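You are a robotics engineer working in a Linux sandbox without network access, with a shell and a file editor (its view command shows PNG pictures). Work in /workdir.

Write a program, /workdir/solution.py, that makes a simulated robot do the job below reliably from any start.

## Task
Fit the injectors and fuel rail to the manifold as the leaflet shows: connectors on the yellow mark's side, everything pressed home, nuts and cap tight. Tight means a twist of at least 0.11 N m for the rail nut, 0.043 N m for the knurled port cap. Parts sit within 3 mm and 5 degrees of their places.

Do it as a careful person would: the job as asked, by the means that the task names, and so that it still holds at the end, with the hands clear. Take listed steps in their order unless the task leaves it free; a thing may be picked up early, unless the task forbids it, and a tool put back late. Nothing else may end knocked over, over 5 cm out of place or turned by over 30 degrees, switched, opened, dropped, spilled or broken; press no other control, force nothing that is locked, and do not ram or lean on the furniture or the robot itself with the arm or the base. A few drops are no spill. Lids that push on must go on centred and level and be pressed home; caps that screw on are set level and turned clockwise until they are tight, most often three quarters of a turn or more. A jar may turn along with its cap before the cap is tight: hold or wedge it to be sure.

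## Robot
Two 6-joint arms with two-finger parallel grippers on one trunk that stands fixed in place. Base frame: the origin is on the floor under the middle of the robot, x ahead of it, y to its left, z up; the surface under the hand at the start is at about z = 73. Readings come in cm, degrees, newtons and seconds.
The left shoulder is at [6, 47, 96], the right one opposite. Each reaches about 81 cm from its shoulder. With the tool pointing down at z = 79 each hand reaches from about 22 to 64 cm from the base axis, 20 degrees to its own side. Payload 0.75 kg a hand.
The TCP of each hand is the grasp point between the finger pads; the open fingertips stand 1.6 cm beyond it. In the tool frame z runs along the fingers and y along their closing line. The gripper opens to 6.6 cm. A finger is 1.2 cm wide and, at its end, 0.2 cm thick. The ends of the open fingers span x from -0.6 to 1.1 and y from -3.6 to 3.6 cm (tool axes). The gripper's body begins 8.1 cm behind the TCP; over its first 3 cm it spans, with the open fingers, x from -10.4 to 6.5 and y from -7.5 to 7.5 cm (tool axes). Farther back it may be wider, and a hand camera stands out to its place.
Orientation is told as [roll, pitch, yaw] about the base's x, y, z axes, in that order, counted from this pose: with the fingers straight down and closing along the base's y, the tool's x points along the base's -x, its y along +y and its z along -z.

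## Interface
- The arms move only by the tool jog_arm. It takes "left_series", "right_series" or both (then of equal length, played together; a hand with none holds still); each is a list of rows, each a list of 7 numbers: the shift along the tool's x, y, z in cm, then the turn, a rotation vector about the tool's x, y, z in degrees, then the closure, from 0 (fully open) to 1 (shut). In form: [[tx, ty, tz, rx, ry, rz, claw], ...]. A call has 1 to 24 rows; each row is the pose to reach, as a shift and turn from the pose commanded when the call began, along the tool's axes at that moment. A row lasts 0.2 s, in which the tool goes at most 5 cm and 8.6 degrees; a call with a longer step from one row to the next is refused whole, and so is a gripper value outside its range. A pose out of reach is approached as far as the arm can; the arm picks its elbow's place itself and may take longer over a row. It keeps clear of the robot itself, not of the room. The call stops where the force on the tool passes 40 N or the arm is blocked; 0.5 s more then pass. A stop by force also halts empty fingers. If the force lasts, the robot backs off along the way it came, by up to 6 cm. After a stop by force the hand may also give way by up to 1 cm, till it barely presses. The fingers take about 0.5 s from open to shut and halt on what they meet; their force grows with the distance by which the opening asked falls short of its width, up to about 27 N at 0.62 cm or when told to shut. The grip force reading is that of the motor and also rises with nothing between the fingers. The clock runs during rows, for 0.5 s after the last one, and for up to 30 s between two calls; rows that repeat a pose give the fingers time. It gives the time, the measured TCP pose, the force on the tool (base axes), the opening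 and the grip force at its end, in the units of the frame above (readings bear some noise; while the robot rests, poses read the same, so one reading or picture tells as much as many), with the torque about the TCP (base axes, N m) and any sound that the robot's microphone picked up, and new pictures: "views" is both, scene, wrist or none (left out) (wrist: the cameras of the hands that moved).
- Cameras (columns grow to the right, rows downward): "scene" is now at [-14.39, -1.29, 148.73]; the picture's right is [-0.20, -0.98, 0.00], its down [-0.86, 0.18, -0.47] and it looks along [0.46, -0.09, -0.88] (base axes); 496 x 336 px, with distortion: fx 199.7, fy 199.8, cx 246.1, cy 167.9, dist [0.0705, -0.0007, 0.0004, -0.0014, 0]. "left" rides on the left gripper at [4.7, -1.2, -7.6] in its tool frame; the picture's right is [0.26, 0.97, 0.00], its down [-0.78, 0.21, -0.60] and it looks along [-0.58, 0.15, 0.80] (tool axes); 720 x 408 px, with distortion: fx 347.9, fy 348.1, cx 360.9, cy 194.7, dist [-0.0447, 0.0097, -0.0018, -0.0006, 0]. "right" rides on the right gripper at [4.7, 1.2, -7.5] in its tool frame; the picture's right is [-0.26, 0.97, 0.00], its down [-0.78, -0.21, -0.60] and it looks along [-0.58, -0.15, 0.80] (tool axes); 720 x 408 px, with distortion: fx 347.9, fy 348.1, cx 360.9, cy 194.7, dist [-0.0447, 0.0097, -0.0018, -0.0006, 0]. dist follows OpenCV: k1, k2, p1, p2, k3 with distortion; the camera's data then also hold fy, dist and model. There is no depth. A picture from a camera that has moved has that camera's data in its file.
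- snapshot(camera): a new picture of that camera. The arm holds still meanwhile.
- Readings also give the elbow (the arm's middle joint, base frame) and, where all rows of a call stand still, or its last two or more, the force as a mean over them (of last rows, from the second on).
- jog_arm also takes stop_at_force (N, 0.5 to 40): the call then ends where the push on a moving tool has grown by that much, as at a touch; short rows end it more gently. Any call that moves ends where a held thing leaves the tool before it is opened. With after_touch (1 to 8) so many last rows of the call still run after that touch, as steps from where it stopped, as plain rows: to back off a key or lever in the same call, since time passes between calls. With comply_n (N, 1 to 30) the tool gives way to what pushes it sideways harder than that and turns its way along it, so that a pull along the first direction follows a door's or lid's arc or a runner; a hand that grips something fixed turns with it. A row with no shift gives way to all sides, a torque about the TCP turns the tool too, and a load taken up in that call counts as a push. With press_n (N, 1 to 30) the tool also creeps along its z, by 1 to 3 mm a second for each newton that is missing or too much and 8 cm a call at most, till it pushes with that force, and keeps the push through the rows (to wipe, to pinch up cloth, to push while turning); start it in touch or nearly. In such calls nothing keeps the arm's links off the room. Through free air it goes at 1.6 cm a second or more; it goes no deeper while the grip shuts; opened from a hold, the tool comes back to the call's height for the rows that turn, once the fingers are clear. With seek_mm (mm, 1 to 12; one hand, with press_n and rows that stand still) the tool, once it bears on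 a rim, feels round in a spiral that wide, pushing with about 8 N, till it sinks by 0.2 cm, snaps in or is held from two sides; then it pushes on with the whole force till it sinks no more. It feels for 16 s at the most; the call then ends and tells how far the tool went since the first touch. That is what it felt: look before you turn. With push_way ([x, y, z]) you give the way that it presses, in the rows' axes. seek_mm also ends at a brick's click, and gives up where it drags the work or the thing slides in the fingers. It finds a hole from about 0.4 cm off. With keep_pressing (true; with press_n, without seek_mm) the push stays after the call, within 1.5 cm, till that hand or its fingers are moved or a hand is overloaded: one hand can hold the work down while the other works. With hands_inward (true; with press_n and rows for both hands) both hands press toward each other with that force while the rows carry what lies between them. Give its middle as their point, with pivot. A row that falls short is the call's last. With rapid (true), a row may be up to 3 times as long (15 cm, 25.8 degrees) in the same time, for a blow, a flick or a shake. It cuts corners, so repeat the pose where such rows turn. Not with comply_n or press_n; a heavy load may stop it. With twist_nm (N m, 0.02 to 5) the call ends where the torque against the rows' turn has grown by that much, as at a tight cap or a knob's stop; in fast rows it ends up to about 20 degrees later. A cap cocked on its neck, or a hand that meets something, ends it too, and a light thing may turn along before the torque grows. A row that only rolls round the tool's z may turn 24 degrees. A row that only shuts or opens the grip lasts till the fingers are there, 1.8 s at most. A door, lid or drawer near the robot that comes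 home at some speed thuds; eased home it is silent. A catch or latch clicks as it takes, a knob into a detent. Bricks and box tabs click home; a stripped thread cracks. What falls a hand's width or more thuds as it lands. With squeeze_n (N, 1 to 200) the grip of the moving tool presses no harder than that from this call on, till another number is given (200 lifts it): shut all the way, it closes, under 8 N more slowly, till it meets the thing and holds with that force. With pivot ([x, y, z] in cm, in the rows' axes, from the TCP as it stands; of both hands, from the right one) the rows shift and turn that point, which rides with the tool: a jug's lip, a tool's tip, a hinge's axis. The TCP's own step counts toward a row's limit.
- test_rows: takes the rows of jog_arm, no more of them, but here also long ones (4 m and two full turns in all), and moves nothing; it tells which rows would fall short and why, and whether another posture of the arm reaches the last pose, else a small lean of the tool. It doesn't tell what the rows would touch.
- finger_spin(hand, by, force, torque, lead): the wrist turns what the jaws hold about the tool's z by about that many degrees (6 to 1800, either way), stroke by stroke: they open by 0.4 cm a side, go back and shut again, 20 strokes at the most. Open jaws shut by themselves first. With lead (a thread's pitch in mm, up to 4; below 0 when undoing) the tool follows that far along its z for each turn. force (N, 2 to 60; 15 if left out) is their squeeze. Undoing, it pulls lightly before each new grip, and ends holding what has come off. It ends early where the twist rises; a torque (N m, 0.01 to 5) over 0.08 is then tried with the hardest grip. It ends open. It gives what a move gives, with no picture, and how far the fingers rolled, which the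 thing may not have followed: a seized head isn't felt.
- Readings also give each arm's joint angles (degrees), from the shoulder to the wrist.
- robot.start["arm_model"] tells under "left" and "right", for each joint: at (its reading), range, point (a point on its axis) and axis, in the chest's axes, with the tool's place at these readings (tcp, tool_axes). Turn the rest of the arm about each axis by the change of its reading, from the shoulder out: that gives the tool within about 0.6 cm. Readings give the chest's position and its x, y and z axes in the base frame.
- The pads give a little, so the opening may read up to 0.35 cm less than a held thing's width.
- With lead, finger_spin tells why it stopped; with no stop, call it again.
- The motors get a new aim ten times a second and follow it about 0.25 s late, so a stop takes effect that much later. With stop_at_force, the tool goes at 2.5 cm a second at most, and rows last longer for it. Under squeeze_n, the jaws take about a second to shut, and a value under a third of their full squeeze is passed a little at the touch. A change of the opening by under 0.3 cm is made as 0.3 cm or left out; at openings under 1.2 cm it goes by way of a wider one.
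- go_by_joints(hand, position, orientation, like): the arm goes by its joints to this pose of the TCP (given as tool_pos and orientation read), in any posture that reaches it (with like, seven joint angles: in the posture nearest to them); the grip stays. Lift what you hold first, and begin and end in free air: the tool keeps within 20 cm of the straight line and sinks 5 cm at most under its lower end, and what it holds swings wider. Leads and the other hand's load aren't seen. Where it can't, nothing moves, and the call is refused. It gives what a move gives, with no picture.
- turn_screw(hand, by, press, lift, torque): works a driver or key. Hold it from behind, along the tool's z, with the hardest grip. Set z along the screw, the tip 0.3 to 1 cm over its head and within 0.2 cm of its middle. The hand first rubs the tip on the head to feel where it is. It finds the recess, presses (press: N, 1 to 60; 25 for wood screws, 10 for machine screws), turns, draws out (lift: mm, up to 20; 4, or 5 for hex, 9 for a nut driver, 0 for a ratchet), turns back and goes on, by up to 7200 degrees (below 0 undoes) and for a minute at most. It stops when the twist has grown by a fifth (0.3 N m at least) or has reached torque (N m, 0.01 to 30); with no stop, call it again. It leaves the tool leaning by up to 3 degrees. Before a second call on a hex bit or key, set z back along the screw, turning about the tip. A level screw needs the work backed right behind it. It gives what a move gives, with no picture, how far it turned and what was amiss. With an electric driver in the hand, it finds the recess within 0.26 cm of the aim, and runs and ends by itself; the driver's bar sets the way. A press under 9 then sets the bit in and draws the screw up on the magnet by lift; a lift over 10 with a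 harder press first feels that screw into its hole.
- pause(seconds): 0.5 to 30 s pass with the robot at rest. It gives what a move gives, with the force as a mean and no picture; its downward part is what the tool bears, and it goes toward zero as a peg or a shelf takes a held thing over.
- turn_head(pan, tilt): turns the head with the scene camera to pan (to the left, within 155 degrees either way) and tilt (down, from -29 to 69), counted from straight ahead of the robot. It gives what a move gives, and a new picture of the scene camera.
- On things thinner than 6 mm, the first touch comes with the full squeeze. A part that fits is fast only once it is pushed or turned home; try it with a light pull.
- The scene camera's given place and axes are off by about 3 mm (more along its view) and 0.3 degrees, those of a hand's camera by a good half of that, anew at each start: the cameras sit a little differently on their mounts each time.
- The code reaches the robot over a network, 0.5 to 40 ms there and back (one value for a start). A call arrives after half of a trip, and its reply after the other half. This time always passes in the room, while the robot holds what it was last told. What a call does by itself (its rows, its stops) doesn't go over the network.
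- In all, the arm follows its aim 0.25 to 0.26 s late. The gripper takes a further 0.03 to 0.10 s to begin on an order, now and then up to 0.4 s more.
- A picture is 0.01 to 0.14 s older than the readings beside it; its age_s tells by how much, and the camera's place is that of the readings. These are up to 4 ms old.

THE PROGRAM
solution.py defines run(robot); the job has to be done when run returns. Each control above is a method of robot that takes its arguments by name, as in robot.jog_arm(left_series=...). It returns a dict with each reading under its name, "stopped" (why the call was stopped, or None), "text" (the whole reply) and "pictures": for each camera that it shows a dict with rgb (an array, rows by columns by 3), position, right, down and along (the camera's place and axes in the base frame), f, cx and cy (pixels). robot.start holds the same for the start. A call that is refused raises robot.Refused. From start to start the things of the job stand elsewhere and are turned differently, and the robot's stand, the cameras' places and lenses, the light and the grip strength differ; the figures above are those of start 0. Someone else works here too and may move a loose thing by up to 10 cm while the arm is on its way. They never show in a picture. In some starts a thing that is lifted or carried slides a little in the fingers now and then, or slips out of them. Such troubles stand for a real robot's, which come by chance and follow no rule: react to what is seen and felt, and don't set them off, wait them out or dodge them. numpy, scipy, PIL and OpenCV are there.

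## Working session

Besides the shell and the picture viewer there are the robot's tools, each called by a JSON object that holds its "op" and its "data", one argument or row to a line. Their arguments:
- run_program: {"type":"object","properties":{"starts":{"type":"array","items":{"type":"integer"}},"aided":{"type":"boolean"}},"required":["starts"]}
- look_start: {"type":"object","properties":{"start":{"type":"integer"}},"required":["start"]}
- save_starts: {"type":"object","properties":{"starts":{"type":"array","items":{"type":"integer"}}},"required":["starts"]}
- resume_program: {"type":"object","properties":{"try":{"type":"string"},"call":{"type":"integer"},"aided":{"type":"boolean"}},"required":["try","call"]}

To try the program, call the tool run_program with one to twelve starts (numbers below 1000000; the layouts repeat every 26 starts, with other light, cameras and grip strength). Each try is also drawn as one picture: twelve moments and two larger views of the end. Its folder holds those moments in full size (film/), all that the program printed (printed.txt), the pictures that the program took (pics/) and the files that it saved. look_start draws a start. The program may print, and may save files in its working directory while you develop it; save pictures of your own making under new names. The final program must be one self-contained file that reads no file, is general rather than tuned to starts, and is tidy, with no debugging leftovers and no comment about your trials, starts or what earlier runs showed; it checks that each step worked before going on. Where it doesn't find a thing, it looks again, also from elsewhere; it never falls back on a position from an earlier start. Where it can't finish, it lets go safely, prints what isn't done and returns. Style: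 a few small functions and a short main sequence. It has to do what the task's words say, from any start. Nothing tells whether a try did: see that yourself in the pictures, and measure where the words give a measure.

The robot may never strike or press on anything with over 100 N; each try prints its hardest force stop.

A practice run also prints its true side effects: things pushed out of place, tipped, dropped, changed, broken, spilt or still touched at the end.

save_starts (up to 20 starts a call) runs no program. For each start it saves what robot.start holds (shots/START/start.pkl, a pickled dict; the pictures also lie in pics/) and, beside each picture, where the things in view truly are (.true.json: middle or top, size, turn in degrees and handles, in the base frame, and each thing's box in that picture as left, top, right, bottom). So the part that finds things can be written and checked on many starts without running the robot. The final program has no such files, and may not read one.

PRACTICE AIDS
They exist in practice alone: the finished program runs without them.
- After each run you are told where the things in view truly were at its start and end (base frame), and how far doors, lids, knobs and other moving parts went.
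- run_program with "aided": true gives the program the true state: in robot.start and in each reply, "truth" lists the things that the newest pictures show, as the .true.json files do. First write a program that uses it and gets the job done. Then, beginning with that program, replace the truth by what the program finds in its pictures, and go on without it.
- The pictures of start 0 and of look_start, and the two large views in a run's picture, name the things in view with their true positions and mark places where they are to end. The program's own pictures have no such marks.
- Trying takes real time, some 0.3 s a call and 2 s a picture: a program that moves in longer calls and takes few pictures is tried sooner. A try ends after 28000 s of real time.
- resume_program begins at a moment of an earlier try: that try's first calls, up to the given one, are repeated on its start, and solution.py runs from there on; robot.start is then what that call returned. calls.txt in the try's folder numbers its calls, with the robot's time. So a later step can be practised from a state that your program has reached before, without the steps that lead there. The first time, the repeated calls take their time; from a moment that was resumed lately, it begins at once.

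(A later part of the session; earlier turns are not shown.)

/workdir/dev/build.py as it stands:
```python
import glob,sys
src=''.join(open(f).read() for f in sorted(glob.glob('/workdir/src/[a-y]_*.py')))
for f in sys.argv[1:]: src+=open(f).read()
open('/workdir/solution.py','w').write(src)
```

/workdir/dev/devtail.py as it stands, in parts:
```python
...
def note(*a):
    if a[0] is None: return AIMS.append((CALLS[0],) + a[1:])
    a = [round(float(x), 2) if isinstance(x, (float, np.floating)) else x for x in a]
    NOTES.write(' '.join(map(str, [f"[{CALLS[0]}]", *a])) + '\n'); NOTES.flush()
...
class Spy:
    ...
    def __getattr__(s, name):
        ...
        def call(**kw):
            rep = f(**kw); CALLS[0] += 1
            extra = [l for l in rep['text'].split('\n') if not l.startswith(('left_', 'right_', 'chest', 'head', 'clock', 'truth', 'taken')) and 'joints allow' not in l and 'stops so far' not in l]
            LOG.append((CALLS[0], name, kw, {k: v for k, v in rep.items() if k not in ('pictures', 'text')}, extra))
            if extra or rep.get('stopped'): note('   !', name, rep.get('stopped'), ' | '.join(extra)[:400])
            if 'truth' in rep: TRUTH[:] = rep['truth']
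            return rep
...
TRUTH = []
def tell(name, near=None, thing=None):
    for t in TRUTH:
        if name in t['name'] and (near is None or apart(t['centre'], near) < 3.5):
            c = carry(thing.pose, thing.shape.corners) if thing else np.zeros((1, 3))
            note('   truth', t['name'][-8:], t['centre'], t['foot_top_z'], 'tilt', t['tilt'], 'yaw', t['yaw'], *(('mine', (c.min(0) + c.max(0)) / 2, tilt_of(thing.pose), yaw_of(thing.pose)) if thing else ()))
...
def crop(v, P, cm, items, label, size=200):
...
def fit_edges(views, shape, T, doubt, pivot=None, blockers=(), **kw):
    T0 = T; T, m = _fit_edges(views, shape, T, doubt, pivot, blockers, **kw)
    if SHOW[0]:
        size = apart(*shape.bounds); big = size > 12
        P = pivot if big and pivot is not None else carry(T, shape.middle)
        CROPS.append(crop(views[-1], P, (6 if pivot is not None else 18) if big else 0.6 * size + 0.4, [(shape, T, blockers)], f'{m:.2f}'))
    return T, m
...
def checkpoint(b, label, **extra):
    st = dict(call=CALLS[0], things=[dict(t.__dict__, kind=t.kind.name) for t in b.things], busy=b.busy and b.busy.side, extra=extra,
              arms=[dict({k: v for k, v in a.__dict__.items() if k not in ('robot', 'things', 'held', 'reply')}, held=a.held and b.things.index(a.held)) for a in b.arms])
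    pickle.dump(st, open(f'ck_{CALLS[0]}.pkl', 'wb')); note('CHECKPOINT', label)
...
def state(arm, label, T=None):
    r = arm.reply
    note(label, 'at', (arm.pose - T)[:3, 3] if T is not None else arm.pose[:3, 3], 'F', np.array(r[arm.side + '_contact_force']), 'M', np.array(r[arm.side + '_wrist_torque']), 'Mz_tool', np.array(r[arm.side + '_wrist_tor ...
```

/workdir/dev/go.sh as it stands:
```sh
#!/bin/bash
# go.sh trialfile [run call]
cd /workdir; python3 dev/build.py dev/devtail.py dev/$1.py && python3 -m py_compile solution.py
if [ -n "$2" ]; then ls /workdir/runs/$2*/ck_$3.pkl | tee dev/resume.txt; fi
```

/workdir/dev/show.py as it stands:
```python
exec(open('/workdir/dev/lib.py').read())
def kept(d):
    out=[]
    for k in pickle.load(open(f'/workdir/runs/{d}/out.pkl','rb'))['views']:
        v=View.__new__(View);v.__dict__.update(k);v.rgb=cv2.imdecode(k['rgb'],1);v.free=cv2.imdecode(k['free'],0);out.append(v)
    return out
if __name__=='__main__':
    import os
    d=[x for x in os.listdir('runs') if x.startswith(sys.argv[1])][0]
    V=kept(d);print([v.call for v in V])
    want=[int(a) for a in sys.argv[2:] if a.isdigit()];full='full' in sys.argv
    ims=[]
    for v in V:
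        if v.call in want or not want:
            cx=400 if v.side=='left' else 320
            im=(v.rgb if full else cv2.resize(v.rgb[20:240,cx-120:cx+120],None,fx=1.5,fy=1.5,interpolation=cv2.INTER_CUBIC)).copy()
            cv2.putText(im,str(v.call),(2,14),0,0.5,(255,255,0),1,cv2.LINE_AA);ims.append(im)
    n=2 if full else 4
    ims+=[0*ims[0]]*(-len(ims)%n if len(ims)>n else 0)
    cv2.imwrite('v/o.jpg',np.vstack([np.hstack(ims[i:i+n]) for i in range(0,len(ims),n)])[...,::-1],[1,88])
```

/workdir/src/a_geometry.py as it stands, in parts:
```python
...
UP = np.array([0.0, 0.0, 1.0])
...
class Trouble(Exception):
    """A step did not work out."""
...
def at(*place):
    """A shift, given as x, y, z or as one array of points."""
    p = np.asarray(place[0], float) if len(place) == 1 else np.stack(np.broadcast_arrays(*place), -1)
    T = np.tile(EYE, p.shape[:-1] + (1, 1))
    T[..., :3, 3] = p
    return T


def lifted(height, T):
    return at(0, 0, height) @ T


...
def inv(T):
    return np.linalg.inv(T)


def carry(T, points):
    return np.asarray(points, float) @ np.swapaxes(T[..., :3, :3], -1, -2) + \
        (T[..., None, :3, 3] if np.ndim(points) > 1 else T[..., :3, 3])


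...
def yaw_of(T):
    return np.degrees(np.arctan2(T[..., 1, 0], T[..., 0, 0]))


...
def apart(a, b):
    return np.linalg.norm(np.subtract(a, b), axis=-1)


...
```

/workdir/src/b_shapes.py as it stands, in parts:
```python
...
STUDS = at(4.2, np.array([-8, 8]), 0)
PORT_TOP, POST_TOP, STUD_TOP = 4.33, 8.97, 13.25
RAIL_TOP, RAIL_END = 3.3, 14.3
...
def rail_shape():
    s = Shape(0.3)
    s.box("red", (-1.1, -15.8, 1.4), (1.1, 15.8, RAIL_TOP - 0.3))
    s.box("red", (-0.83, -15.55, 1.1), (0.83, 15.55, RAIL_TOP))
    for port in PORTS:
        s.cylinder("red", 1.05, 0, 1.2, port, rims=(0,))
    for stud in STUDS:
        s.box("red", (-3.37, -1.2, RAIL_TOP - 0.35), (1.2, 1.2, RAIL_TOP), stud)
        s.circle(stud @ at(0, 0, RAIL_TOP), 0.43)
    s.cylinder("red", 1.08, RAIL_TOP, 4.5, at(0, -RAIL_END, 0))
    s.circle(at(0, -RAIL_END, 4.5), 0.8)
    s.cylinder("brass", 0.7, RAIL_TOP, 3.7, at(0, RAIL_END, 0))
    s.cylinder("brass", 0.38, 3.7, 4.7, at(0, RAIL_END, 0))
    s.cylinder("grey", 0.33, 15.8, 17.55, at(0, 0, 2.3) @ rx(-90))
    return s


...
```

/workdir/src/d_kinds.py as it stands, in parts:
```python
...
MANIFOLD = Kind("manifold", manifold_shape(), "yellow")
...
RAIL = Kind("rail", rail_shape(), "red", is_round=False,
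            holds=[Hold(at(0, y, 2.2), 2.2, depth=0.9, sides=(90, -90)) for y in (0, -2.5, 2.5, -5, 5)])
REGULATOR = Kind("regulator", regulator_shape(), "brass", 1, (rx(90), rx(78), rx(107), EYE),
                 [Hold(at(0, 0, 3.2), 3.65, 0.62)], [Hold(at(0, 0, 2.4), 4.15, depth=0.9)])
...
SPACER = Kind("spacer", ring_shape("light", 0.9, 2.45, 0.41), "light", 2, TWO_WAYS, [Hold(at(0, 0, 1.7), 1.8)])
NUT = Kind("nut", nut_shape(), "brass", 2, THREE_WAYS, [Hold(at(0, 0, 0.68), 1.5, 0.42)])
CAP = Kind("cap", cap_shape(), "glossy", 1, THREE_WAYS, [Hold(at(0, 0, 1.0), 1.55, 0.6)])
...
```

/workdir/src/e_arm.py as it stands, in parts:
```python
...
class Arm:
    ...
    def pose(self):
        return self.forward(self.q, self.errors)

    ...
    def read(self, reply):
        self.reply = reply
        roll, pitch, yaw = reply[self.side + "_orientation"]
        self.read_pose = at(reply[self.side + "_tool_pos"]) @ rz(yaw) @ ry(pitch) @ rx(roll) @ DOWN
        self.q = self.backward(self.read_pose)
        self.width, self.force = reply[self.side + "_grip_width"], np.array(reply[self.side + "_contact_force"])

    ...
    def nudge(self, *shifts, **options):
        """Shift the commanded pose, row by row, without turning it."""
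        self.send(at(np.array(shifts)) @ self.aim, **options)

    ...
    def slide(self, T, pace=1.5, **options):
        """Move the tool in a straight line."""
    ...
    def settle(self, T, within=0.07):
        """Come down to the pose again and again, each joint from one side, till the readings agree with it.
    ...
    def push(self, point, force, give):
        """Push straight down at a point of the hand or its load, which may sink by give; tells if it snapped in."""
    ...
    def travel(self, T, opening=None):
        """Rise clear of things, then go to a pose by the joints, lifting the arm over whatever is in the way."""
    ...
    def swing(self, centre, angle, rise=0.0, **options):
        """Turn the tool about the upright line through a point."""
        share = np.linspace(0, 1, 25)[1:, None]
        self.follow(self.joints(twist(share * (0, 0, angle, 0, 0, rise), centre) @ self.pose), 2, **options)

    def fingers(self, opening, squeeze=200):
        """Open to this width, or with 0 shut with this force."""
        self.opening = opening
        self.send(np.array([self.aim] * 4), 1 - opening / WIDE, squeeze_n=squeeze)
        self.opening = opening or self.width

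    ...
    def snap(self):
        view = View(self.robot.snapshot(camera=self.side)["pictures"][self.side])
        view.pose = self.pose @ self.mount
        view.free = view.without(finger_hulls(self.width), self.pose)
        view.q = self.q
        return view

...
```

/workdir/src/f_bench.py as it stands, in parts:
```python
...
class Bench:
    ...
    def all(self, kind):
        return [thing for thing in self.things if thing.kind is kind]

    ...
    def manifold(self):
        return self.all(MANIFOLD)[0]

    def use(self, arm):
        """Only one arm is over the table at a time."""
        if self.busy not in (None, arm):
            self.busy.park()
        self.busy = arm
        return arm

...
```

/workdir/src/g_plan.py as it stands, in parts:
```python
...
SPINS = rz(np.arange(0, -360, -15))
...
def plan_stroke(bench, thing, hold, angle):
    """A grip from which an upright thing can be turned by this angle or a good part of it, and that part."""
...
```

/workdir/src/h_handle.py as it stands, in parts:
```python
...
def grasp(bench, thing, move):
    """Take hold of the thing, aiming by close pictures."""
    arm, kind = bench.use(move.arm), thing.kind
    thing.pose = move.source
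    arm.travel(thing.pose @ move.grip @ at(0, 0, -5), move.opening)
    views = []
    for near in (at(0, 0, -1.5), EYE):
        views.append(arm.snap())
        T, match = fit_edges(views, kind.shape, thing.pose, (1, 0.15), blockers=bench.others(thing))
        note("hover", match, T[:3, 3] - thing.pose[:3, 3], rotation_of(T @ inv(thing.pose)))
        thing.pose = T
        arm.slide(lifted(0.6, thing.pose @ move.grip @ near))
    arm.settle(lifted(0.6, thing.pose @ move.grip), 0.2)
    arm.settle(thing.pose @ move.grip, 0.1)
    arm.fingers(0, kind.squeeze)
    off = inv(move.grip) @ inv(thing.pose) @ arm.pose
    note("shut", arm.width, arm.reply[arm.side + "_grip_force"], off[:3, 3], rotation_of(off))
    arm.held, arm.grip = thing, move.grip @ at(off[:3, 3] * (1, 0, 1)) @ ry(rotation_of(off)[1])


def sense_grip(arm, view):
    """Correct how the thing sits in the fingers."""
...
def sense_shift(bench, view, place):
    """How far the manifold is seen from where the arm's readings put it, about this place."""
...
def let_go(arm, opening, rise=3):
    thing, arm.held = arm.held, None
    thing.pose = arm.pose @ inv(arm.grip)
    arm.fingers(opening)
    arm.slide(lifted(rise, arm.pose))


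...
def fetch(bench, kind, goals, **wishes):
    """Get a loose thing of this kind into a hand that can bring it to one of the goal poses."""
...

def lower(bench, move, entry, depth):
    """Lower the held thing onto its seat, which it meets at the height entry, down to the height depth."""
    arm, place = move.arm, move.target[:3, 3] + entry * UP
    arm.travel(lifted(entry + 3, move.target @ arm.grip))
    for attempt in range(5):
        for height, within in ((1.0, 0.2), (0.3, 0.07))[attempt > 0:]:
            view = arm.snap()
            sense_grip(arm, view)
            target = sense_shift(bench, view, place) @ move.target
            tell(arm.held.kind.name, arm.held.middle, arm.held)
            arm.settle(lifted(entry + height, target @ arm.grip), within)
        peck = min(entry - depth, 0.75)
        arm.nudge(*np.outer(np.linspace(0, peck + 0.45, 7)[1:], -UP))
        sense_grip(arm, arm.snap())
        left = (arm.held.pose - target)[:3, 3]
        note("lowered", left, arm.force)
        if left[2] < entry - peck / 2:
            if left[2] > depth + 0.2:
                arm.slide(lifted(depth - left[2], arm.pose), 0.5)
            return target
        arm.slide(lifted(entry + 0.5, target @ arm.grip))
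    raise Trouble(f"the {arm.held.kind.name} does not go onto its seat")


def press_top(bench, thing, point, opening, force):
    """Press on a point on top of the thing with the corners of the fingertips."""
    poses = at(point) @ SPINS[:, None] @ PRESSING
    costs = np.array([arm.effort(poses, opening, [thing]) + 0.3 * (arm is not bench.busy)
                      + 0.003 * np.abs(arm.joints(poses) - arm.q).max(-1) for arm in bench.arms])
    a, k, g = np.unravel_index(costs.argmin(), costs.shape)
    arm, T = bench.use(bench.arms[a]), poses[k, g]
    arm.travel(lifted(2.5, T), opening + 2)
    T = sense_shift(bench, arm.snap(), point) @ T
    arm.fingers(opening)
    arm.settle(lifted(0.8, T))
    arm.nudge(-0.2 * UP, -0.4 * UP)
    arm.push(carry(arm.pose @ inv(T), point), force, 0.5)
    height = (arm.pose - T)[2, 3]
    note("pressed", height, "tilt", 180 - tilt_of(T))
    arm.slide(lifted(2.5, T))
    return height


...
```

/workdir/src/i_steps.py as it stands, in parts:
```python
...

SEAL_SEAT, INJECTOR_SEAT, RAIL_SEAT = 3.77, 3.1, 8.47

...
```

{"op": "resume_program", "data": {
  "try": "023_start0",
  "call": 768,
  "aided": true
}}

```text
start 0: the program ran to its end; ended at 1207 s after 38 calls; force stops 1, the hardest at 47 N; side effects: none; picture: runs/024_start0/film.png
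truly, at the start (base frame, cm): orange injector seal middle [60.0, 28.0, 73.5], turned 131.0 degrees; orange injector seal middle [43.3, 33.1, 73.5], turned -151.0 degrees; orange injector seal middle [33.9, 38.0, 73.5], turned 87.0 degrees; orange injector seal middle [36.5, 25.8, 73.5], turned 62.0 degrees; rail spacer middle [39.1, 0.3, 74.2], turned 111.0 degrees; rail spacer middle [54.2, -47.1, 74.2], turned -170.0 degrees; red fuel rail middle [31.6, -6.9, 75.3], turned -91.0 degrees; tested injector middle [55.3, 13.2, 74.1], turned 17.0 degrees; tested injector middle [33.8, 16.5, 73.9], turned 26.0 degrees; tested injector middle [67.5, 31.4, 73.9], turned 122.0 degrees; tested injector middle [62.7, 41.2, 73.9], turned -62.0 degrees; rail nut middle [60.4, -26.1, 73.5], turned -149.0 degrees; rail nut middle [49.3, -28.5, 73.5], turned 35.0 degrees; pressure regulator middle [48.0, 16.7, 75.0], turned 168.0 degrees; knurled port cap middle [39.8, -15.3, 73.8], turned 169.0 degrees; drilled board middle [53.0, 27.5, 74.2], turned -90.0 degrees
truly, at the end (base frame, cm): orange injector seal middle [46.5, -1.0, 77.4], turned 139.0 degrees; rail spacer middle [50.7, -13.0, 83.3], turned 77.0 degrees; red fuel rail middle [48.6, -4.1, 84.2], turned -90.0 degrees; tested injector middle [45.5, -17.0, 79.6], turned -88.0 degrees; tested injector middle [45.5, -9.1, 79.6], turned -86.0 degrees; tested injector middle [45.5, -1.0, 79.6], turned -90.0 degrees; tested injector middle [45.5, 7.0, 79.6], turned -88.0 degrees; rail nut middle [60.4, -26.1, 73.5], turned -149.0 degrees; pressure regulator middle [48.0, 16.7, 75.0], turned 168.0 degrees; leaflet middle [75.9, -5.9, 86.3], turned -100.0 degrees; drilled board middle [53.0, 27.5, 74.2], turned -90.0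 degrees
```

```bash
cd /workdir && grep -v -E "hover|\] settle \[[0-9. ]*\]" runs/024_start0/notes.txt | cut -c1-190; python3 dev/show.py 024 full
```

```text
[771] ray [ 0.01 -0.79  0.61]
[773] manifold 0.73 [-0.11 -0.03 -0.13] [ 0.18 -0.26 -0.02]
[782] push 4.8 [ 4.2 12.5 17.  21.6 30.9] [0.31 0.33 0.33 0.33 0.33] [ 0.01 -0.07] [10.2  6.9 35.7]
[783] pressed 0.1 tilt 40.19
[785]    truth uel rail [48.6, -4.1, 84.2] [81.8, 86.5] tilt 0 yaw -90.0 mine [49.01 -3.89 83.82] 0.01 0.04
[787] ray [ 0.01 -0.79  0.61]
[789] manifold 0.71 [-0.07 -0.1   0.19] [-0.02  0.18  0.01]
[804]    ! jog_arm stopped in row 3 (right hand): the force on the tool passed its limit at 47 N (the readings are from after the stop); the commanded pose is now the measured one stopped in
[804] push 4.0 [ 3.4 11.9 15.2 18.3 25.5 27.7 -2.7] [0.46 0.47 0.48 0.47 0.48 0.48 0.46] [-0.1  -0.05] [-1.2 -1.2  1.3]
[804] pressed -0.19 tilt 39.93
[806]    truth uel rail [48.6, -4.1, 84.2] [81.8, 86.5] tilt 0 yaw -90.0 mine [49.01 -3.89 83.82] 0.01 0.04
[806] CHECKPOINT rail on
[806] cpu 1.1
[771, 773, 785, 787, 789, 806]
```

```bash
cd /workdir && cat > dev/t44.py <<'EOF'
exec(open('/workdir/dev/t40.py').read().split("\nif __name__=='__main__':\n  o=")[0])
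V={v.call:v for v in kept('024_start0')}
v=V[787];M=[T for n,T,f in v.things if n=='manifold'][0]
v.pose=v.tool@v.mount
M,m=fit_edges([v],MANIFOLD.shape,M,(0.3,0.15),carry(M,(4,-9,10)))
P=carry(M,(2.5,-9,10.5))
R=M@at(0,0,8.8)
cv2.imwrite('v/o.jpg',np.hstack([crop(v,P,4.5,640),crop(v,P,4.5,640,[(RAIL.shape,R),(SPACER.shape,M@STUDS[0]@at(0,0,POST_TOP))])])[...,::-1],[1,90])
EOF
python3 dev/t44.py
```

```text
(no output)
```

View /workdir/v/o.jpg

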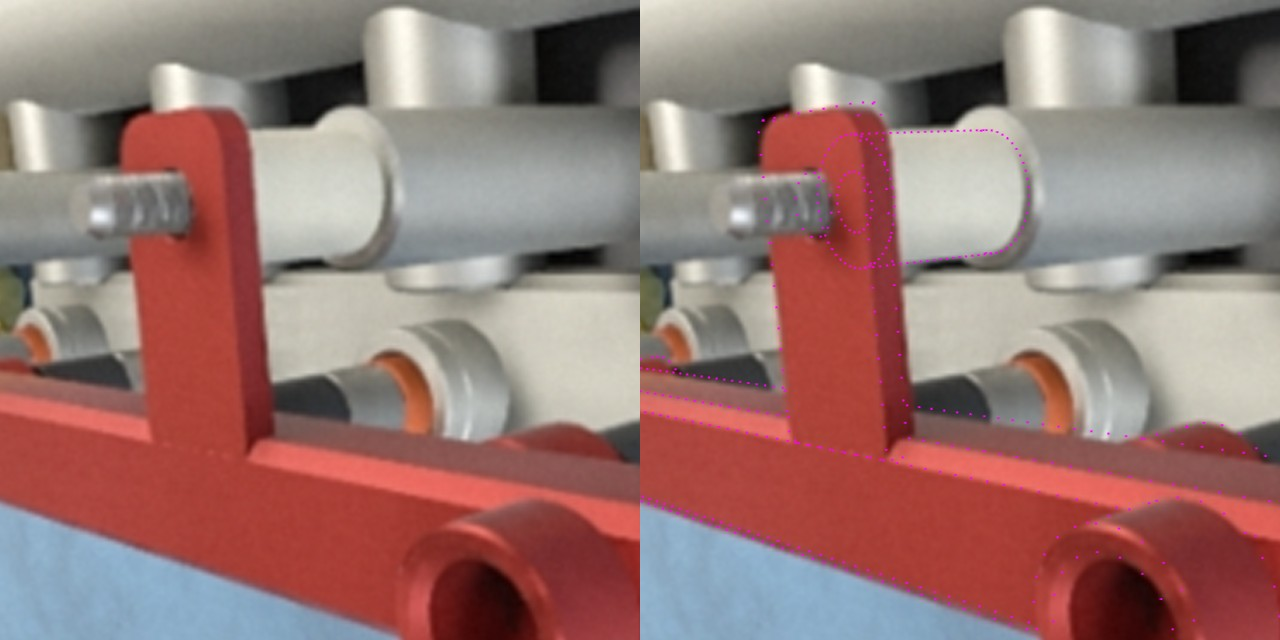

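```bash
cd /workdir && sed -i 's/3.77, 3.1, 8.47/3.77, 3.1, 8.8/' src/i_steps.py && sed -i 's/RAIL_TOP - 0.35), (1.2, 1.2, RAIL_TOP)/RAIL_TOP - 0.5), (1.2, 1.2, RAIL_TOP)/' src/b_shapes.py && cat > dev/x3.py <<'EOF'


def nut_truth(near):
    for t in TRUTH:
        if 'nut' in t['name'] and apart(t['centre'], near) < 3.5: return t


def trial(b, target, opening):
    rail = b.all(RAIL)[0]; rail.pose = b.manifold.pose @ at(0, 0, RAIL_SEAT)
    arm = b.busy; nut = arm.held
    for k in range(6):
        arm.nudge(-0.15 * UP, -0.3 * UP)
        if arm.force[2] > 9: break
    c = target[:3, 3]
    state(arm, 'down'); arm.swing(c, -60, -0.03); state(arm, 'swung')
    arm.snap(); tell('nut', c + UP)
    let_go(arm, opening)
    nut.fitted = True
    nut.pose = b.manifold.pose @ STUDS[0] @ at(0, 0, 12.7)
    arm.snap(); tell('nut', c + UP)
    move, angle = plan_stroke(b, nut, NUT.holds[0], -120)
    arm = b.use(move.arm)
    arm.travel(lifted(3, nut.pose @ move.grip), move.opening)
    shift = sense_shift(b, arm.snap(), nut.middle)
    squeezes = [5, 8, 12, 17, 22, 200, 200]
    for stroke in range(30):
        t = nut_truth(c + UP); y0 = t['yaw']
        nut.pose[2, 3] = max(t['foot_top_z'][0], 85.1)
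        T = shift @ nut.pose @ move.grip
        arm.settle(lifted(0.6, T), 0.3); arm.settle(T, 0.1)
        arm.fingers(0, squeezes[0]); out = [(arm.width, 0)]
        for part in range(6):
            arm.swing(T[:3, 3] * 0 + (shift @ nut.pose)[:3, 3], angle / 6, -0.01)
            out.append((arm.width, arm.reply[arm.side + '_wrist_torque'] @ arm.pose[:3, 2]))
        g = arm.reply[arm.side + '_grip_force']
        off = carry(arm.pose @ inv(move.grip), (0, 0, 0)) - (shift @ nut.pose)[:3, 3]
        arm.fingers(move.opening)
        arm.snap(); t = nut_truth(c + UP); d = (t['yaw'] - y0 + 180) % 360 - 180
        note('stroke', squeezes[0], g, 'turned', d, t['foot_top_z'], *np.array(out).T, off)
        arm.slide(lifted(0.6, arm.pose))
        arm.swing((shift @ nut.pose)[:3, 3], -angle)
        if d > angle / 2:
            checkpoint(b, 'stuck')
            squeezes.pop(0)
            if not squeezes: break
EOF
dev/go.sh x3 023 796
```

```text
/workdir/runs/023_start0/ck_796.pkl
```

{"op": "resume_program", "data": {
  "try": "023_start0",
  "call": 796,
  "aided": true
}}

```text
start 0: the program ran to its end; ended at 1688 s after 344 calls; force stops 0; side effects: none; picture: runs/025_start0/film.png
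truly, at the start (base frame, cm): orange injector seal middle [60.0, 28.0, 73.5], turned 131.0 degrees; orange injector seal middle [43.3, 33.1, 73.5], turned -151.0 degrees; orange injector seal middle [33.9, 38.0, 73.5], turned 87.0 degrees; orange injector seal middle [36.5, 25.8, 73.5], turned 62.0 degrees; rail spacer middle [39.1, 0.3, 74.2], turned 111.0 degrees; rail spacer middle [54.2, -47.1, 74.2], turned -170.0 degrees; red fuel rail middle [31.6, -6.9, 75.3], turned -91.0 degrees; tested injector middle [55.3, 13.2, 74.1], turned 17.0 degrees; tested injector middle [33.8, 16.5, 73.9], turned 26.0 degrees; tested injector middle [67.5, 31.4, 73.9], turned 122.0 degrees; tested injector middle [62.7, 41.2, 73.9], turned -62.0 degrees; rail nut middle [60.4, -26.1, 73.5], turned -149.0 degrees; rail nut middle [49.3, -28.5, 73.5], turned 35.0 degrees; pressure regulator middle [48.0, 16.7, 75.0], turned 168.0 degrees; knurled port cap middle [39.8, -15.3, 73.8], turned 169.0 degrees; drilled board middle [53.0, 27.5, 74.2], turned -90.0 degrees
truly, at the end (base frame, cm): orange injector seal middle [46.5, -1.0, 77.4], turned 139.0 degrees; orange injector seal middle [46.5, 7.0, 77.4], turned -4.0 degrees; rail spacer middle [50.7, -13.0, 83.3], turned 77.0 degrees; rail spacer middle [50.7, 3.0, 83.3], turned 153.0 degrees; red fuel rail middle [48.6, -4.1, 84.2], turned -90.0 degrees; tested injector middle [45.5, -17.0, 79.6], turned -88.0 degrees; tested injector middle [45.5, -9.1, 79.6], turned -86.0 degrees; tested injector middle [45.5, -1.0, 79.6], turned -90.0 degrees; tested injector middle [45.5, 7.0, 79.6], turned -88.0 degrees; rail nut middle [50.7, -13.0, 85.5], turned -34.0 degrees; pressure regulator middle [48.0, 16.7, 75.0], turned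 168.0 degrees; leaflet middle [75.9, -5.9, 86.3], turned -100.0 degrees; drilled board middle [53.0, 27.5, 74.2], turned -90.0 degrees
```

```bash
cd /workdir && grep -v -E "hover|\] settle \[[0-9. ]*\]" runs/025_start0/notes.txt | cut -c1-210
```

```text
[799] down at [ 50.34 -12.96  87.97] F [-6.5 -4.4  9.3] M [-0.21  0.35 -0.16] Mz_tool 0.12 w 1.48
[800] swung at [ 50.5  -12.2   87.97] F [-16.1 -16.2  -1.4] M [ 0.23 -0.35  0.13] Mz_tool -0.01 w 1.48
[801]    truth rail nut [50.7, -13.0, 86.2] [85.7, 86.7] tilt 0 yaw -98.0
[804]    truth rail nut [50.7, -13.0, 86.2] [85.7, 86.7] tilt 0 yaw -98.0
[804] stroke right 0.02 7.5 8
[806] manifold 0.68 [-0.02  0.03 -0.08] [0.14 0.11 0.08]
[818] stroke 5 4.9 turned -127.0 [85.7, 86.7] [1.39 1.38 1.38 1.38 1.38 1.38 1.38] [ 0.   -0.    0.05  0.   -0.02 -0.04 -0.02] [-0.04  0.05 -0.27]
[831] stroke 5 4.4 turned -108.0 [85.6, 86.6] [1.38 1.53 1.51 1.51 1.51 1.5  1.5 ] [ 0.    0.03  0.03  0.06  0.02 -0.   -0.01] [ 0.02  0.01 -0.65]
[844] stroke 5 2.5 turned -131.0 [85.6, 86.6] [1.5  1.5  1.5  1.48 1.39 1.39 1.39] [ 0.    0.05  0.03 -0.    0.    0.01 -0.05] [-0.07  0.04 -0.07]
[857] stroke 5 4.9 turned -120.0 [85.6, 86.6] [1.38 1.38 1.38 1.38 1.38 1.38 1.38] [ 0.    0.03 -0.01  0.02  0.03 -0.02  0.02] [ 0.07  0.02 -0.33]
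[872] stroke 5 5.0 turned -121.0 [85.5, 86.5] [1.38 1.38 1.38 1.38 1.38 1.38 1.38] [ 0.    0.02  0.    0.02 -0.01  0.04 -0.03] [ 0.08 -0.01 -0.24]
[887] stroke 5 5.7 turned -101.0 [85.5, 86.5] [1.38 1.55 1.55 1.55 1.55 1.55 1.55] [ 0.   -0.02  0.03  0.03 -0.    0.03 -0.02] [ 0.01  0.01 -0.36]
[901] stroke 5 0.1 turned -6.0 [85.5, 86.5] [1.51 1.63 1.63 1.63 1.63 1.63 1.63] [ 0.    0.01  0.04  0.03  0.08  0.   -0.01] [-0.09  0.03 -0.23]
[903] CHECKPOINT stuck
[915] stroke 8 5.0 turned -132.0 [85.4, 86.4] [1.46 1.38 1.38 1.38 1.39 1.38 1.38] [ 0.    0.02  0.01  0.   -0.01 -0.04  0.03] [ 0.04 -0.01 -0.18]
[928] stroke 8 7.3 turned -120.0 [85.4, 86.4] [1.38 1.38 1.38 1.38 1.38 1.38 1.38] [ 0.    0.03  0.01  0.04 -0.02 -0.    0.02] [ 0.11 -0.01 -0.4 ]
[943] stroke 8 8.2 turned -120.0 [85.4, 86.4] [1.38 1.38 1.38 1.38 1.38 1.38 1.38] [ 0.    0.01  0.01  0.03 -0.01  0.02 -0.02] [ 0.06  0.   -0.27]
[959] stroke 8 7.9 turned -120.0 [85.3, 86.3] [1.38 1.38 1.38 1.38 1.38 1.38 1.38] [ 0.   -0.01  0.01  0.05 -0.04 -0.04 -0.02] [ 0.01  0.03 -0.29]
[974] stroke 8 8.0 turned -120.0 [85.3, 86.3] [1.38 1.38 1.38 1.38 1.38 1.38 1.38] [ 0.    0.02  0.01  0.01  0.01  0.04 -0.01] [ 0.01  0.01 -0.33]
[987] stroke 8 6.8 turned -121.0 [85.2, 86.2] [1.38 1.38 1.38 1.38 1.38 1.38 1.38] [ 0.    0.02 -0.03  0.08  0.04 -0.02  0.03] [ 0.15 -0.02 -0.17]
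[1000] stroke 8 8.2 turned -119.0 [85.2, 86.2] [1.38 1.38 1.38 1.38 1.38 1.38 1.38] [ 0.    0.06  0.07  0.03  0.03  0.02 -0.  ] [ 0.13 -0.01 -0.3 ]
[1013] stroke 8 8.0 turned -121.0 [85.1, 86.1] [1.38 1.38 1.38 1.38 1.38 1.38 1.38] [0.   0.04 0.05 0.05 0.03 0.03 0.02] [ 0.1  -0.02 -0.13]
[1027] stroke 8 7.3 turned -118.0 [85.1, 86.1] [1.38 1.38 1.38 1.38 1.38 1.38 1.38] [ 0.    0.03  0.02  0.05 -0.01 -0.02 -0.01] [ 0.13 -0.01 -0.27]
[1040] stroke 8 24.7 turned -121.0 [85.1, 86.1] [1.38 1.38 1.38 1.38 1.33 1.33 1.33] [ 0.   -0.01  0.02 -0.01  0.01  0.01 -0.02] [ 0.02  0.01 -0.2 ]
[1053] stroke 8 7.4 turned -120.0 [85.0, 86.0] [1.38 1.38 1.38 1.38 1.38 1.38 1.38] [ 0.    0.02  0.01  0.04  0.02 -0.01 -0.02] [ 0.04  0.01 -0.16]
[1070] stroke 8 5.1 turned -45.0 [85.0, 86.0] [1.38 1.38 1.38 1.53 1.56 1.45 1.53] [ 0.    0.01 -0.14 -0.   -0.01  0.02 -0.04] [ 0.05 -0.01 -0.25]
[1072] CHECKPOINT stuck
[1081]    ! jog_arm stopped in row 3 (right hand): the held thing left the tool; the commanded pose is now the measured one stopped in row 3 (right hand): the held thing left the tool; the commanded pose is now
[1084] stroke 12 3.6 turned 0.0 [85.0, 86.0] [1.5  1.72 1.45 1.55 1.58 1.45 1.55] [ 0.    0.07  0.05  0.01 -0.03  0.01 -0.05] [-0.14  0.03 -0.25]
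[1086] CHECKPOINT stuck
[1091]    ! jog_arm stopped in row 3 (right hand): the held thing left the tool; the commanded pose is now the measured one stopped in row 3 (right hand): the held thing left the tool; the commanded pose is now
[1097] stroke 17 27.3 turned -5.0 [85.0, 86.0] [1.5  1.55 1.34 1.43 1.51 1.39 1.41] [ 0.   -0.01 -0.05 -0.22 -0.13  0.04 -0.28] [-0.06  0.02 -0.25]
[1099] CHECKPOINT stuck
[1105]    ! jog_arm stopped in row 3 (right hand): the held thing left the tool; the commanded pose is now the measured one stopped in row 3 (right hand): the held thing left the tool; the commanded pose is now
[1108]    ! jog_arm stopped in row 3 (right hand): the held thing left the tool; the commanded pose is now the measured one stopped in row 3 (right hand): the held thing left the tool; the commanded pose is now
[1110] stroke 22 4.4 turned 0.0 [85.0, 86.0] [1.45 1.56 1.48 1.5  1.58 1.5  1.48] [ 0.    0.    0.02 -0.06  0.01 -0.03  0.01] [ 0.14 -0.02 -0.25]
[1112] CHECKPOINT stuck
[1120]    ! jog_arm stopped in row 3 (right hand): the held thing left the tool; the commanded pose is now the measured one stopped in row 3 (right hand): the held thing left the tool; the commanded pose is now
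[1123]    ! jog_arm stopped in row 3 (right hand): the held thing left the tool; the commanded pose is now the measured one stopped in row 3 (right hand): the held thing left the tool; the commanded pose is now
[1125] stroke 200 2.2 turned 1.0 [85.0, 86.0] [1.43 1.6  1.5  1.5  1.6  1.51 1.5 ] [ 0.   -0.    0.05 -0.01 -0.02  0.   -0.02] [-0.01  0.02 -0.28]
[1127] CHECKPOINT stuck
[1133]    ! jog_arm stopped in row 3 (right hand): the held thing left the tool; the commanded pose is now the measured one stopped in row 3 (right hand): the held thing left the tool; the commanded pose is now
[1136]    ! jog_arm stopped in row 3 (right hand): the held thing left the tool; the commanded pose is now the measured one stopped in row 3 (right hand): the held thing left the tool; the commanded pose is now
[1138] stroke 200 1.9 turned -1.0 [85.0, 86.0] [1.43 1.58 1.5  1.51 1.6  1.51 1.5 ] [ 0.   -0.05  0.03 -0.07  0.01  0.01 -0.02] [-0.15  0.03 -0.24]
[1140] CHECKPOINT stuck
[1140] cpu 2.17
```

```bash
cd /workdir && python3 - <<'EOF'
p='src/h_handle.py';s=open(p).read()
old=s[s.index("def lower("):s.index("def press_top")]
new='''def hover(bench, move, entry, heights):
    """Bring the held thing over its seat, which it meets at the height entry; gives the seat as it is seen."""
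    arm = move.arm
    for height in heights:
        view = arm.snap()
        sense_grip(arm, view)
        target = sense_shift(bench, view, move.target[:3, 3] + entry * UP) @ move.target
        tell(arm.held.kind.name, arm.held.middle, arm.held)
        arm.settle(lifted(entry + height, target @ arm.grip), 0.2 if height > 0.6 else 0.07)
    return target


def lower(bench, move, entry, depth):
    """Lower the held thing onto its seat, which it meets at the height entry, down to the height depth."""
    arm, peck = move.arm, min(entry - depth, 0.75)
    arm.travel(lifted(entry + 3, move.target @ arm.grip))
    for attempt in range(6):
        target = hover(bench, move, entry, (1.0, 0.3)[attempt > 0:])
        arm.nudge(*np.outer(np.linspace(0, peck + 0.45, 7)[1:], -UP))
        sense_grip(arm, arm.snap())
        left = (arm.held.pose - target)[:3, 3]
        note("lowered", left, arm.force)
        if left[2] < entry - peck / 2:
            if left[2] > depth + 0.2:
                arm.slide(lifted(depth - left[2], arm.pose), 0.5)
            return target
        arm.slide(lifted(entry + 0.5, target @ arm.grip))
    raise Trouble(f"the {arm.held.kind.name} does not go onto its seat")


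def start_thread(bench, move, entry):
    """Set the held thing on its thread and turn it till it holds against a light pull."""
    arm = move.arm
    arm.travel(lifted(entry + 3, move.target @ arm.grip))
    for attempt in range(6):
        target = hover(bench, move, entry, (1.2, 0.5)[attempt > 0:])
        arm.nudge(*np.outer(np.linspace(0.2, 1.6, 8), -UP))
        state(arm, "set down", target @ arm.grip); arm.snap(); tell(arm.held.kind.name, target[:3, 3])
        arm.swing(target[:3, 3], -60, -0.2)
        height = arm.pose[2, 3]
        state(arm, "swung"); arm.snap(); tell(arm.held.kind.name, target[:3, 3])
        arm.slide(lifted(0.7, arm.pose), 0.3)
        state(arm, "pulled"); arm.snap(); tell(arm.held.kind.name, target[:3, 3])
        if arm.pose[2, 3] < height + 0.35:
            return arm.slide(lifted(height - arm.pose[2, 3], arm.pose))
        arm.slide(lifted(1, arm.pose))
        arm.swing(target[:3, 3], 60)
    raise Trouble(f"the {arm.held.kind.name} does not catch its thread")


def reach_over(bench, thing, move):
    """Bring the open hand over a thing that sits on the manifold; gives the thing's pose as it is seen."""
    arm = bench.use(move.arm)
    arm.travel(lifted(3, thing.pose @ move.grip), move.opening)
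    view = arm.snap()
    return sense_shift(bench, view, thing.middle) @ thing.pose, view


def close_on(arm, T, squeeze=200):
    arm.settle(lifted(0.6, T), 0.3)
    arm.settle(T, 0.1)
    arm.fingers(0, squeeze)


def screw_down(bench, thing, way, pitch, torque):
    """Turn the thing clockwise in strokes till it has resisted twice; it has this way to go."""
    move, angle = plan_stroke(bench, thing, thing.kind.holds[0], -120)
    arm, (home, _) = move.arm, reach_over(bench, thing, move)
    turned = resisted = 0
    while resisted < 2 and turned < 360 * (way / pitch + 3):
        T = lifted(max(way - pitch * turned / 360, 0), home @ move.grip)
        close_on(arm, T)
        w = arm.width
        arm.held, arm.grip = thing, move.grip
        arm.swing(home[:3, 3], angle, twist_nm=torque)
        arm.held, stroke = None, -yaw_of(arm.pose @ inv(T))
        turned, resisted = turned + stroke, (resisted + 1 if arm.reply["stopped"] else 0)
        note("stroke", turned, w, arm.width, arm.reply[arm.side + "_wrist_torque"] @ arm.pose[:3, 2], (carry(arm.pose @ inv(T), home[:3, 3]) - home[:3, 3]), (arm.reply["stopped"] or "")[30:80])
        arm.fingers(move.opening)
        arm.snap(); tell(thing.kind.name, thing.middle)
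        arm.swing(home[:3, 3], stroke, 0.6)


'''
s=s.replace(old,new)
s=s.replace('''    arm.settle(lifted(0.6, thing.pose @ move.grip), 0.2)
    arm.settle(thing.pose @ move.grip, 0.1)
    arm.fingers(0, kind.squeeze)
''','''    close_on(arm, thing.pose @ move.grip, kind.squeeze)
''')
open(p,'w').write(s)
p='src/i_steps.py';s=open(p).read()
s=s.replace("3.77, 3.1, 8.8","3.77, 3.1, 8.75")
s+='''

def fit_nut(bench, stud):
    seat = bench.manifold.pose @ stud @ at(0, 0, RAIL_SEAT + RAIL_TOP)
    move = fetch(bench, NUT, seat @ SPINS, stroke=60)
    nut = move.arm.held
    start_thread(bench, move, STUD_TOP - RAIL_SEAT - RAIL_TOP)
    let_go(move.arm, move.opening)
    nut.pose, nut.fitted = seat, True
    checkpoint(bench, "nut started")
    screw_down(bench, nut, 0.66, 0.125, 0.15)


def fit_regulator(bench):
    seat = bench.manifold.pose @ at(0, -RAIL_END, RAIL_SEAT + 3.2)
    move = fetch(bench, REGULATOR, seat @ SPINS)
    arm = move.arm
    regulator = arm.held
    target = lower(bench, move, 1.3, 0.5)
    arm.snap(); tell("regulator", regulator.middle, regulator)
    arm.push(carry(arm.pose @ inv(arm.grip), (0, 0, 0)), 28, 0.7)
    note("left", (arm.pose @ inv(arm.grip) - target)[:3, 3])
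    let_go(arm, move.opening)
    regulator.pose, regulator.fitted = seat, True
    arm.snap(); tell("regulator", regulator.middle, regulator)


def fit_cap(bench):
    seat = bench.manifold.pose @ at(0, RAIL_END, RAIL_SEAT + 3.7)
    move = fetch(bench, CAP, seat @ SPINS, stroke=60)
    cap = move.arm.held
    start_thread(bench, move, 1.0)
    let_go(move.arm, move.opening)
    cap.pose, cap.fitted = seat, True
    checkpoint(bench, "cap started")
    screw_down(bench, cap, 0.4, 0.1, 0.07)
'''
open(p,'w').write(s)
p='dev/devtail.py';s=open(p).read()
s=s.replace("        if name in t['name'] and","        if t['name'].endswith(name) and")
s=s.replace("if extra or rep.get('stopped'): note('   !', name, rep.get('stopped'), ' | '.join(extra)[:400])","if extra or rep.get('stopped'): note('   !', name, ' | '.join(extra).replace('the commanded pose is now the measured one', '')[:300])")
open(p,'w').write(s)
EOF
cat > dev/x3.py <<'EOF'


def trial(b):
    rail = b.all(RAIL)[0]; rail.pose = b.manifold.pose @ at(0, 0, RAIL_SEAT)
    for stud in STUDS:
        fit_nut(b, stud)
        checkpoint(b, 'nut')
    fit_regulator(b)
    checkpoint(b, 'regulator')
    fit_cap(b)
    checkpoint(b, 'cap')
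EOF
dev/go.sh x3 023 768
```

```text
/workdir/runs/023_start0/ck_768.pkl
```

{"op": "resume_program", "data": {
  "try": "023_start0",
  "call": 768,
  "aided": true
}}

```text
start 0: the program ran to its end; ended at 2389 s after 706 calls; force stops 0; side effects: none; picture: runs/026_start0/film.png
truly, at the start (base frame, cm): orange injector seal middle [60.0, 28.0, 73.5], turned 131.0 degrees; orange injector seal middle [43.3, 33.1, 73.5], turned -151.0 degrees; orange injector seal middle [33.9, 38.0, 73.5], turned 87.0 degrees; orange injector seal middle [36.5, 25.8, 73.5], turned 62.0 degrees; rail spacer middle [39.1, 0.3, 74.2], turned 111.0 degrees; rail spacer middle [54.2, -47.1, 74.2], turned -170.0 degrees; red fuel rail middle [31.6, -6.9, 75.3], turned -91.0 degrees; tested injector middle [55.3, 13.2, 74.1], turned 17.0 degrees; tested injector middle [33.8, 16.5, 73.9], turned 26.0 degrees; tested injector middle [67.5, 31.4, 73.9], turned 122.0 degrees; tested injector middle [62.7, 41.2, 73.9], turned -62.0 degrees; rail nut middle [60.4, -26.1, 73.5], turned -149.0 degrees; rail nut middle [49.3, -28.5, 73.5], turned 35.0 degrees; pressure regulator middle [48.0, 16.7, 75.0], turned 168.0 degrees; knurled port cap middle [39.8, -15.3, 73.8], turned 169.0 degrees; drilled board middle [53.0, 27.5, 74.2], turned -90.0 degrees
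truly, at the end (base frame, cm): rail spacer middle [50.7, -13.0, 83.3], turned 77.0 degrees; red fuel rail middle [48.7, -4.1, 84.2], turned -90.0 degrees; tested injector middle [45.5, -17.0, 79.6], turned -88.0 degrees; tested injector middle [45.5, -9.1, 79.6], turned -86.0 degrees; tested injector middle [45.5, -1.0, 79.6], turned -90.0 degrees; tested injector middle [45.5, 7.0, 79.6], turned -88.0 degrees; rail nut middle [50.7, -13.0, 85.5], turned -9.0 degrees; pressure regulator middle [46.4, -19.3, 87.7], turned -164.0 degrees; knurled port cap middle [38.3, -19.1, 73.8], turned 87.0 degrees; drilled board middle [53.0, 27.5, 74.2], turned -90.0 degrees; leaflet middle [75.9, -5.9, 86.3], turned -100.0 degrees
```

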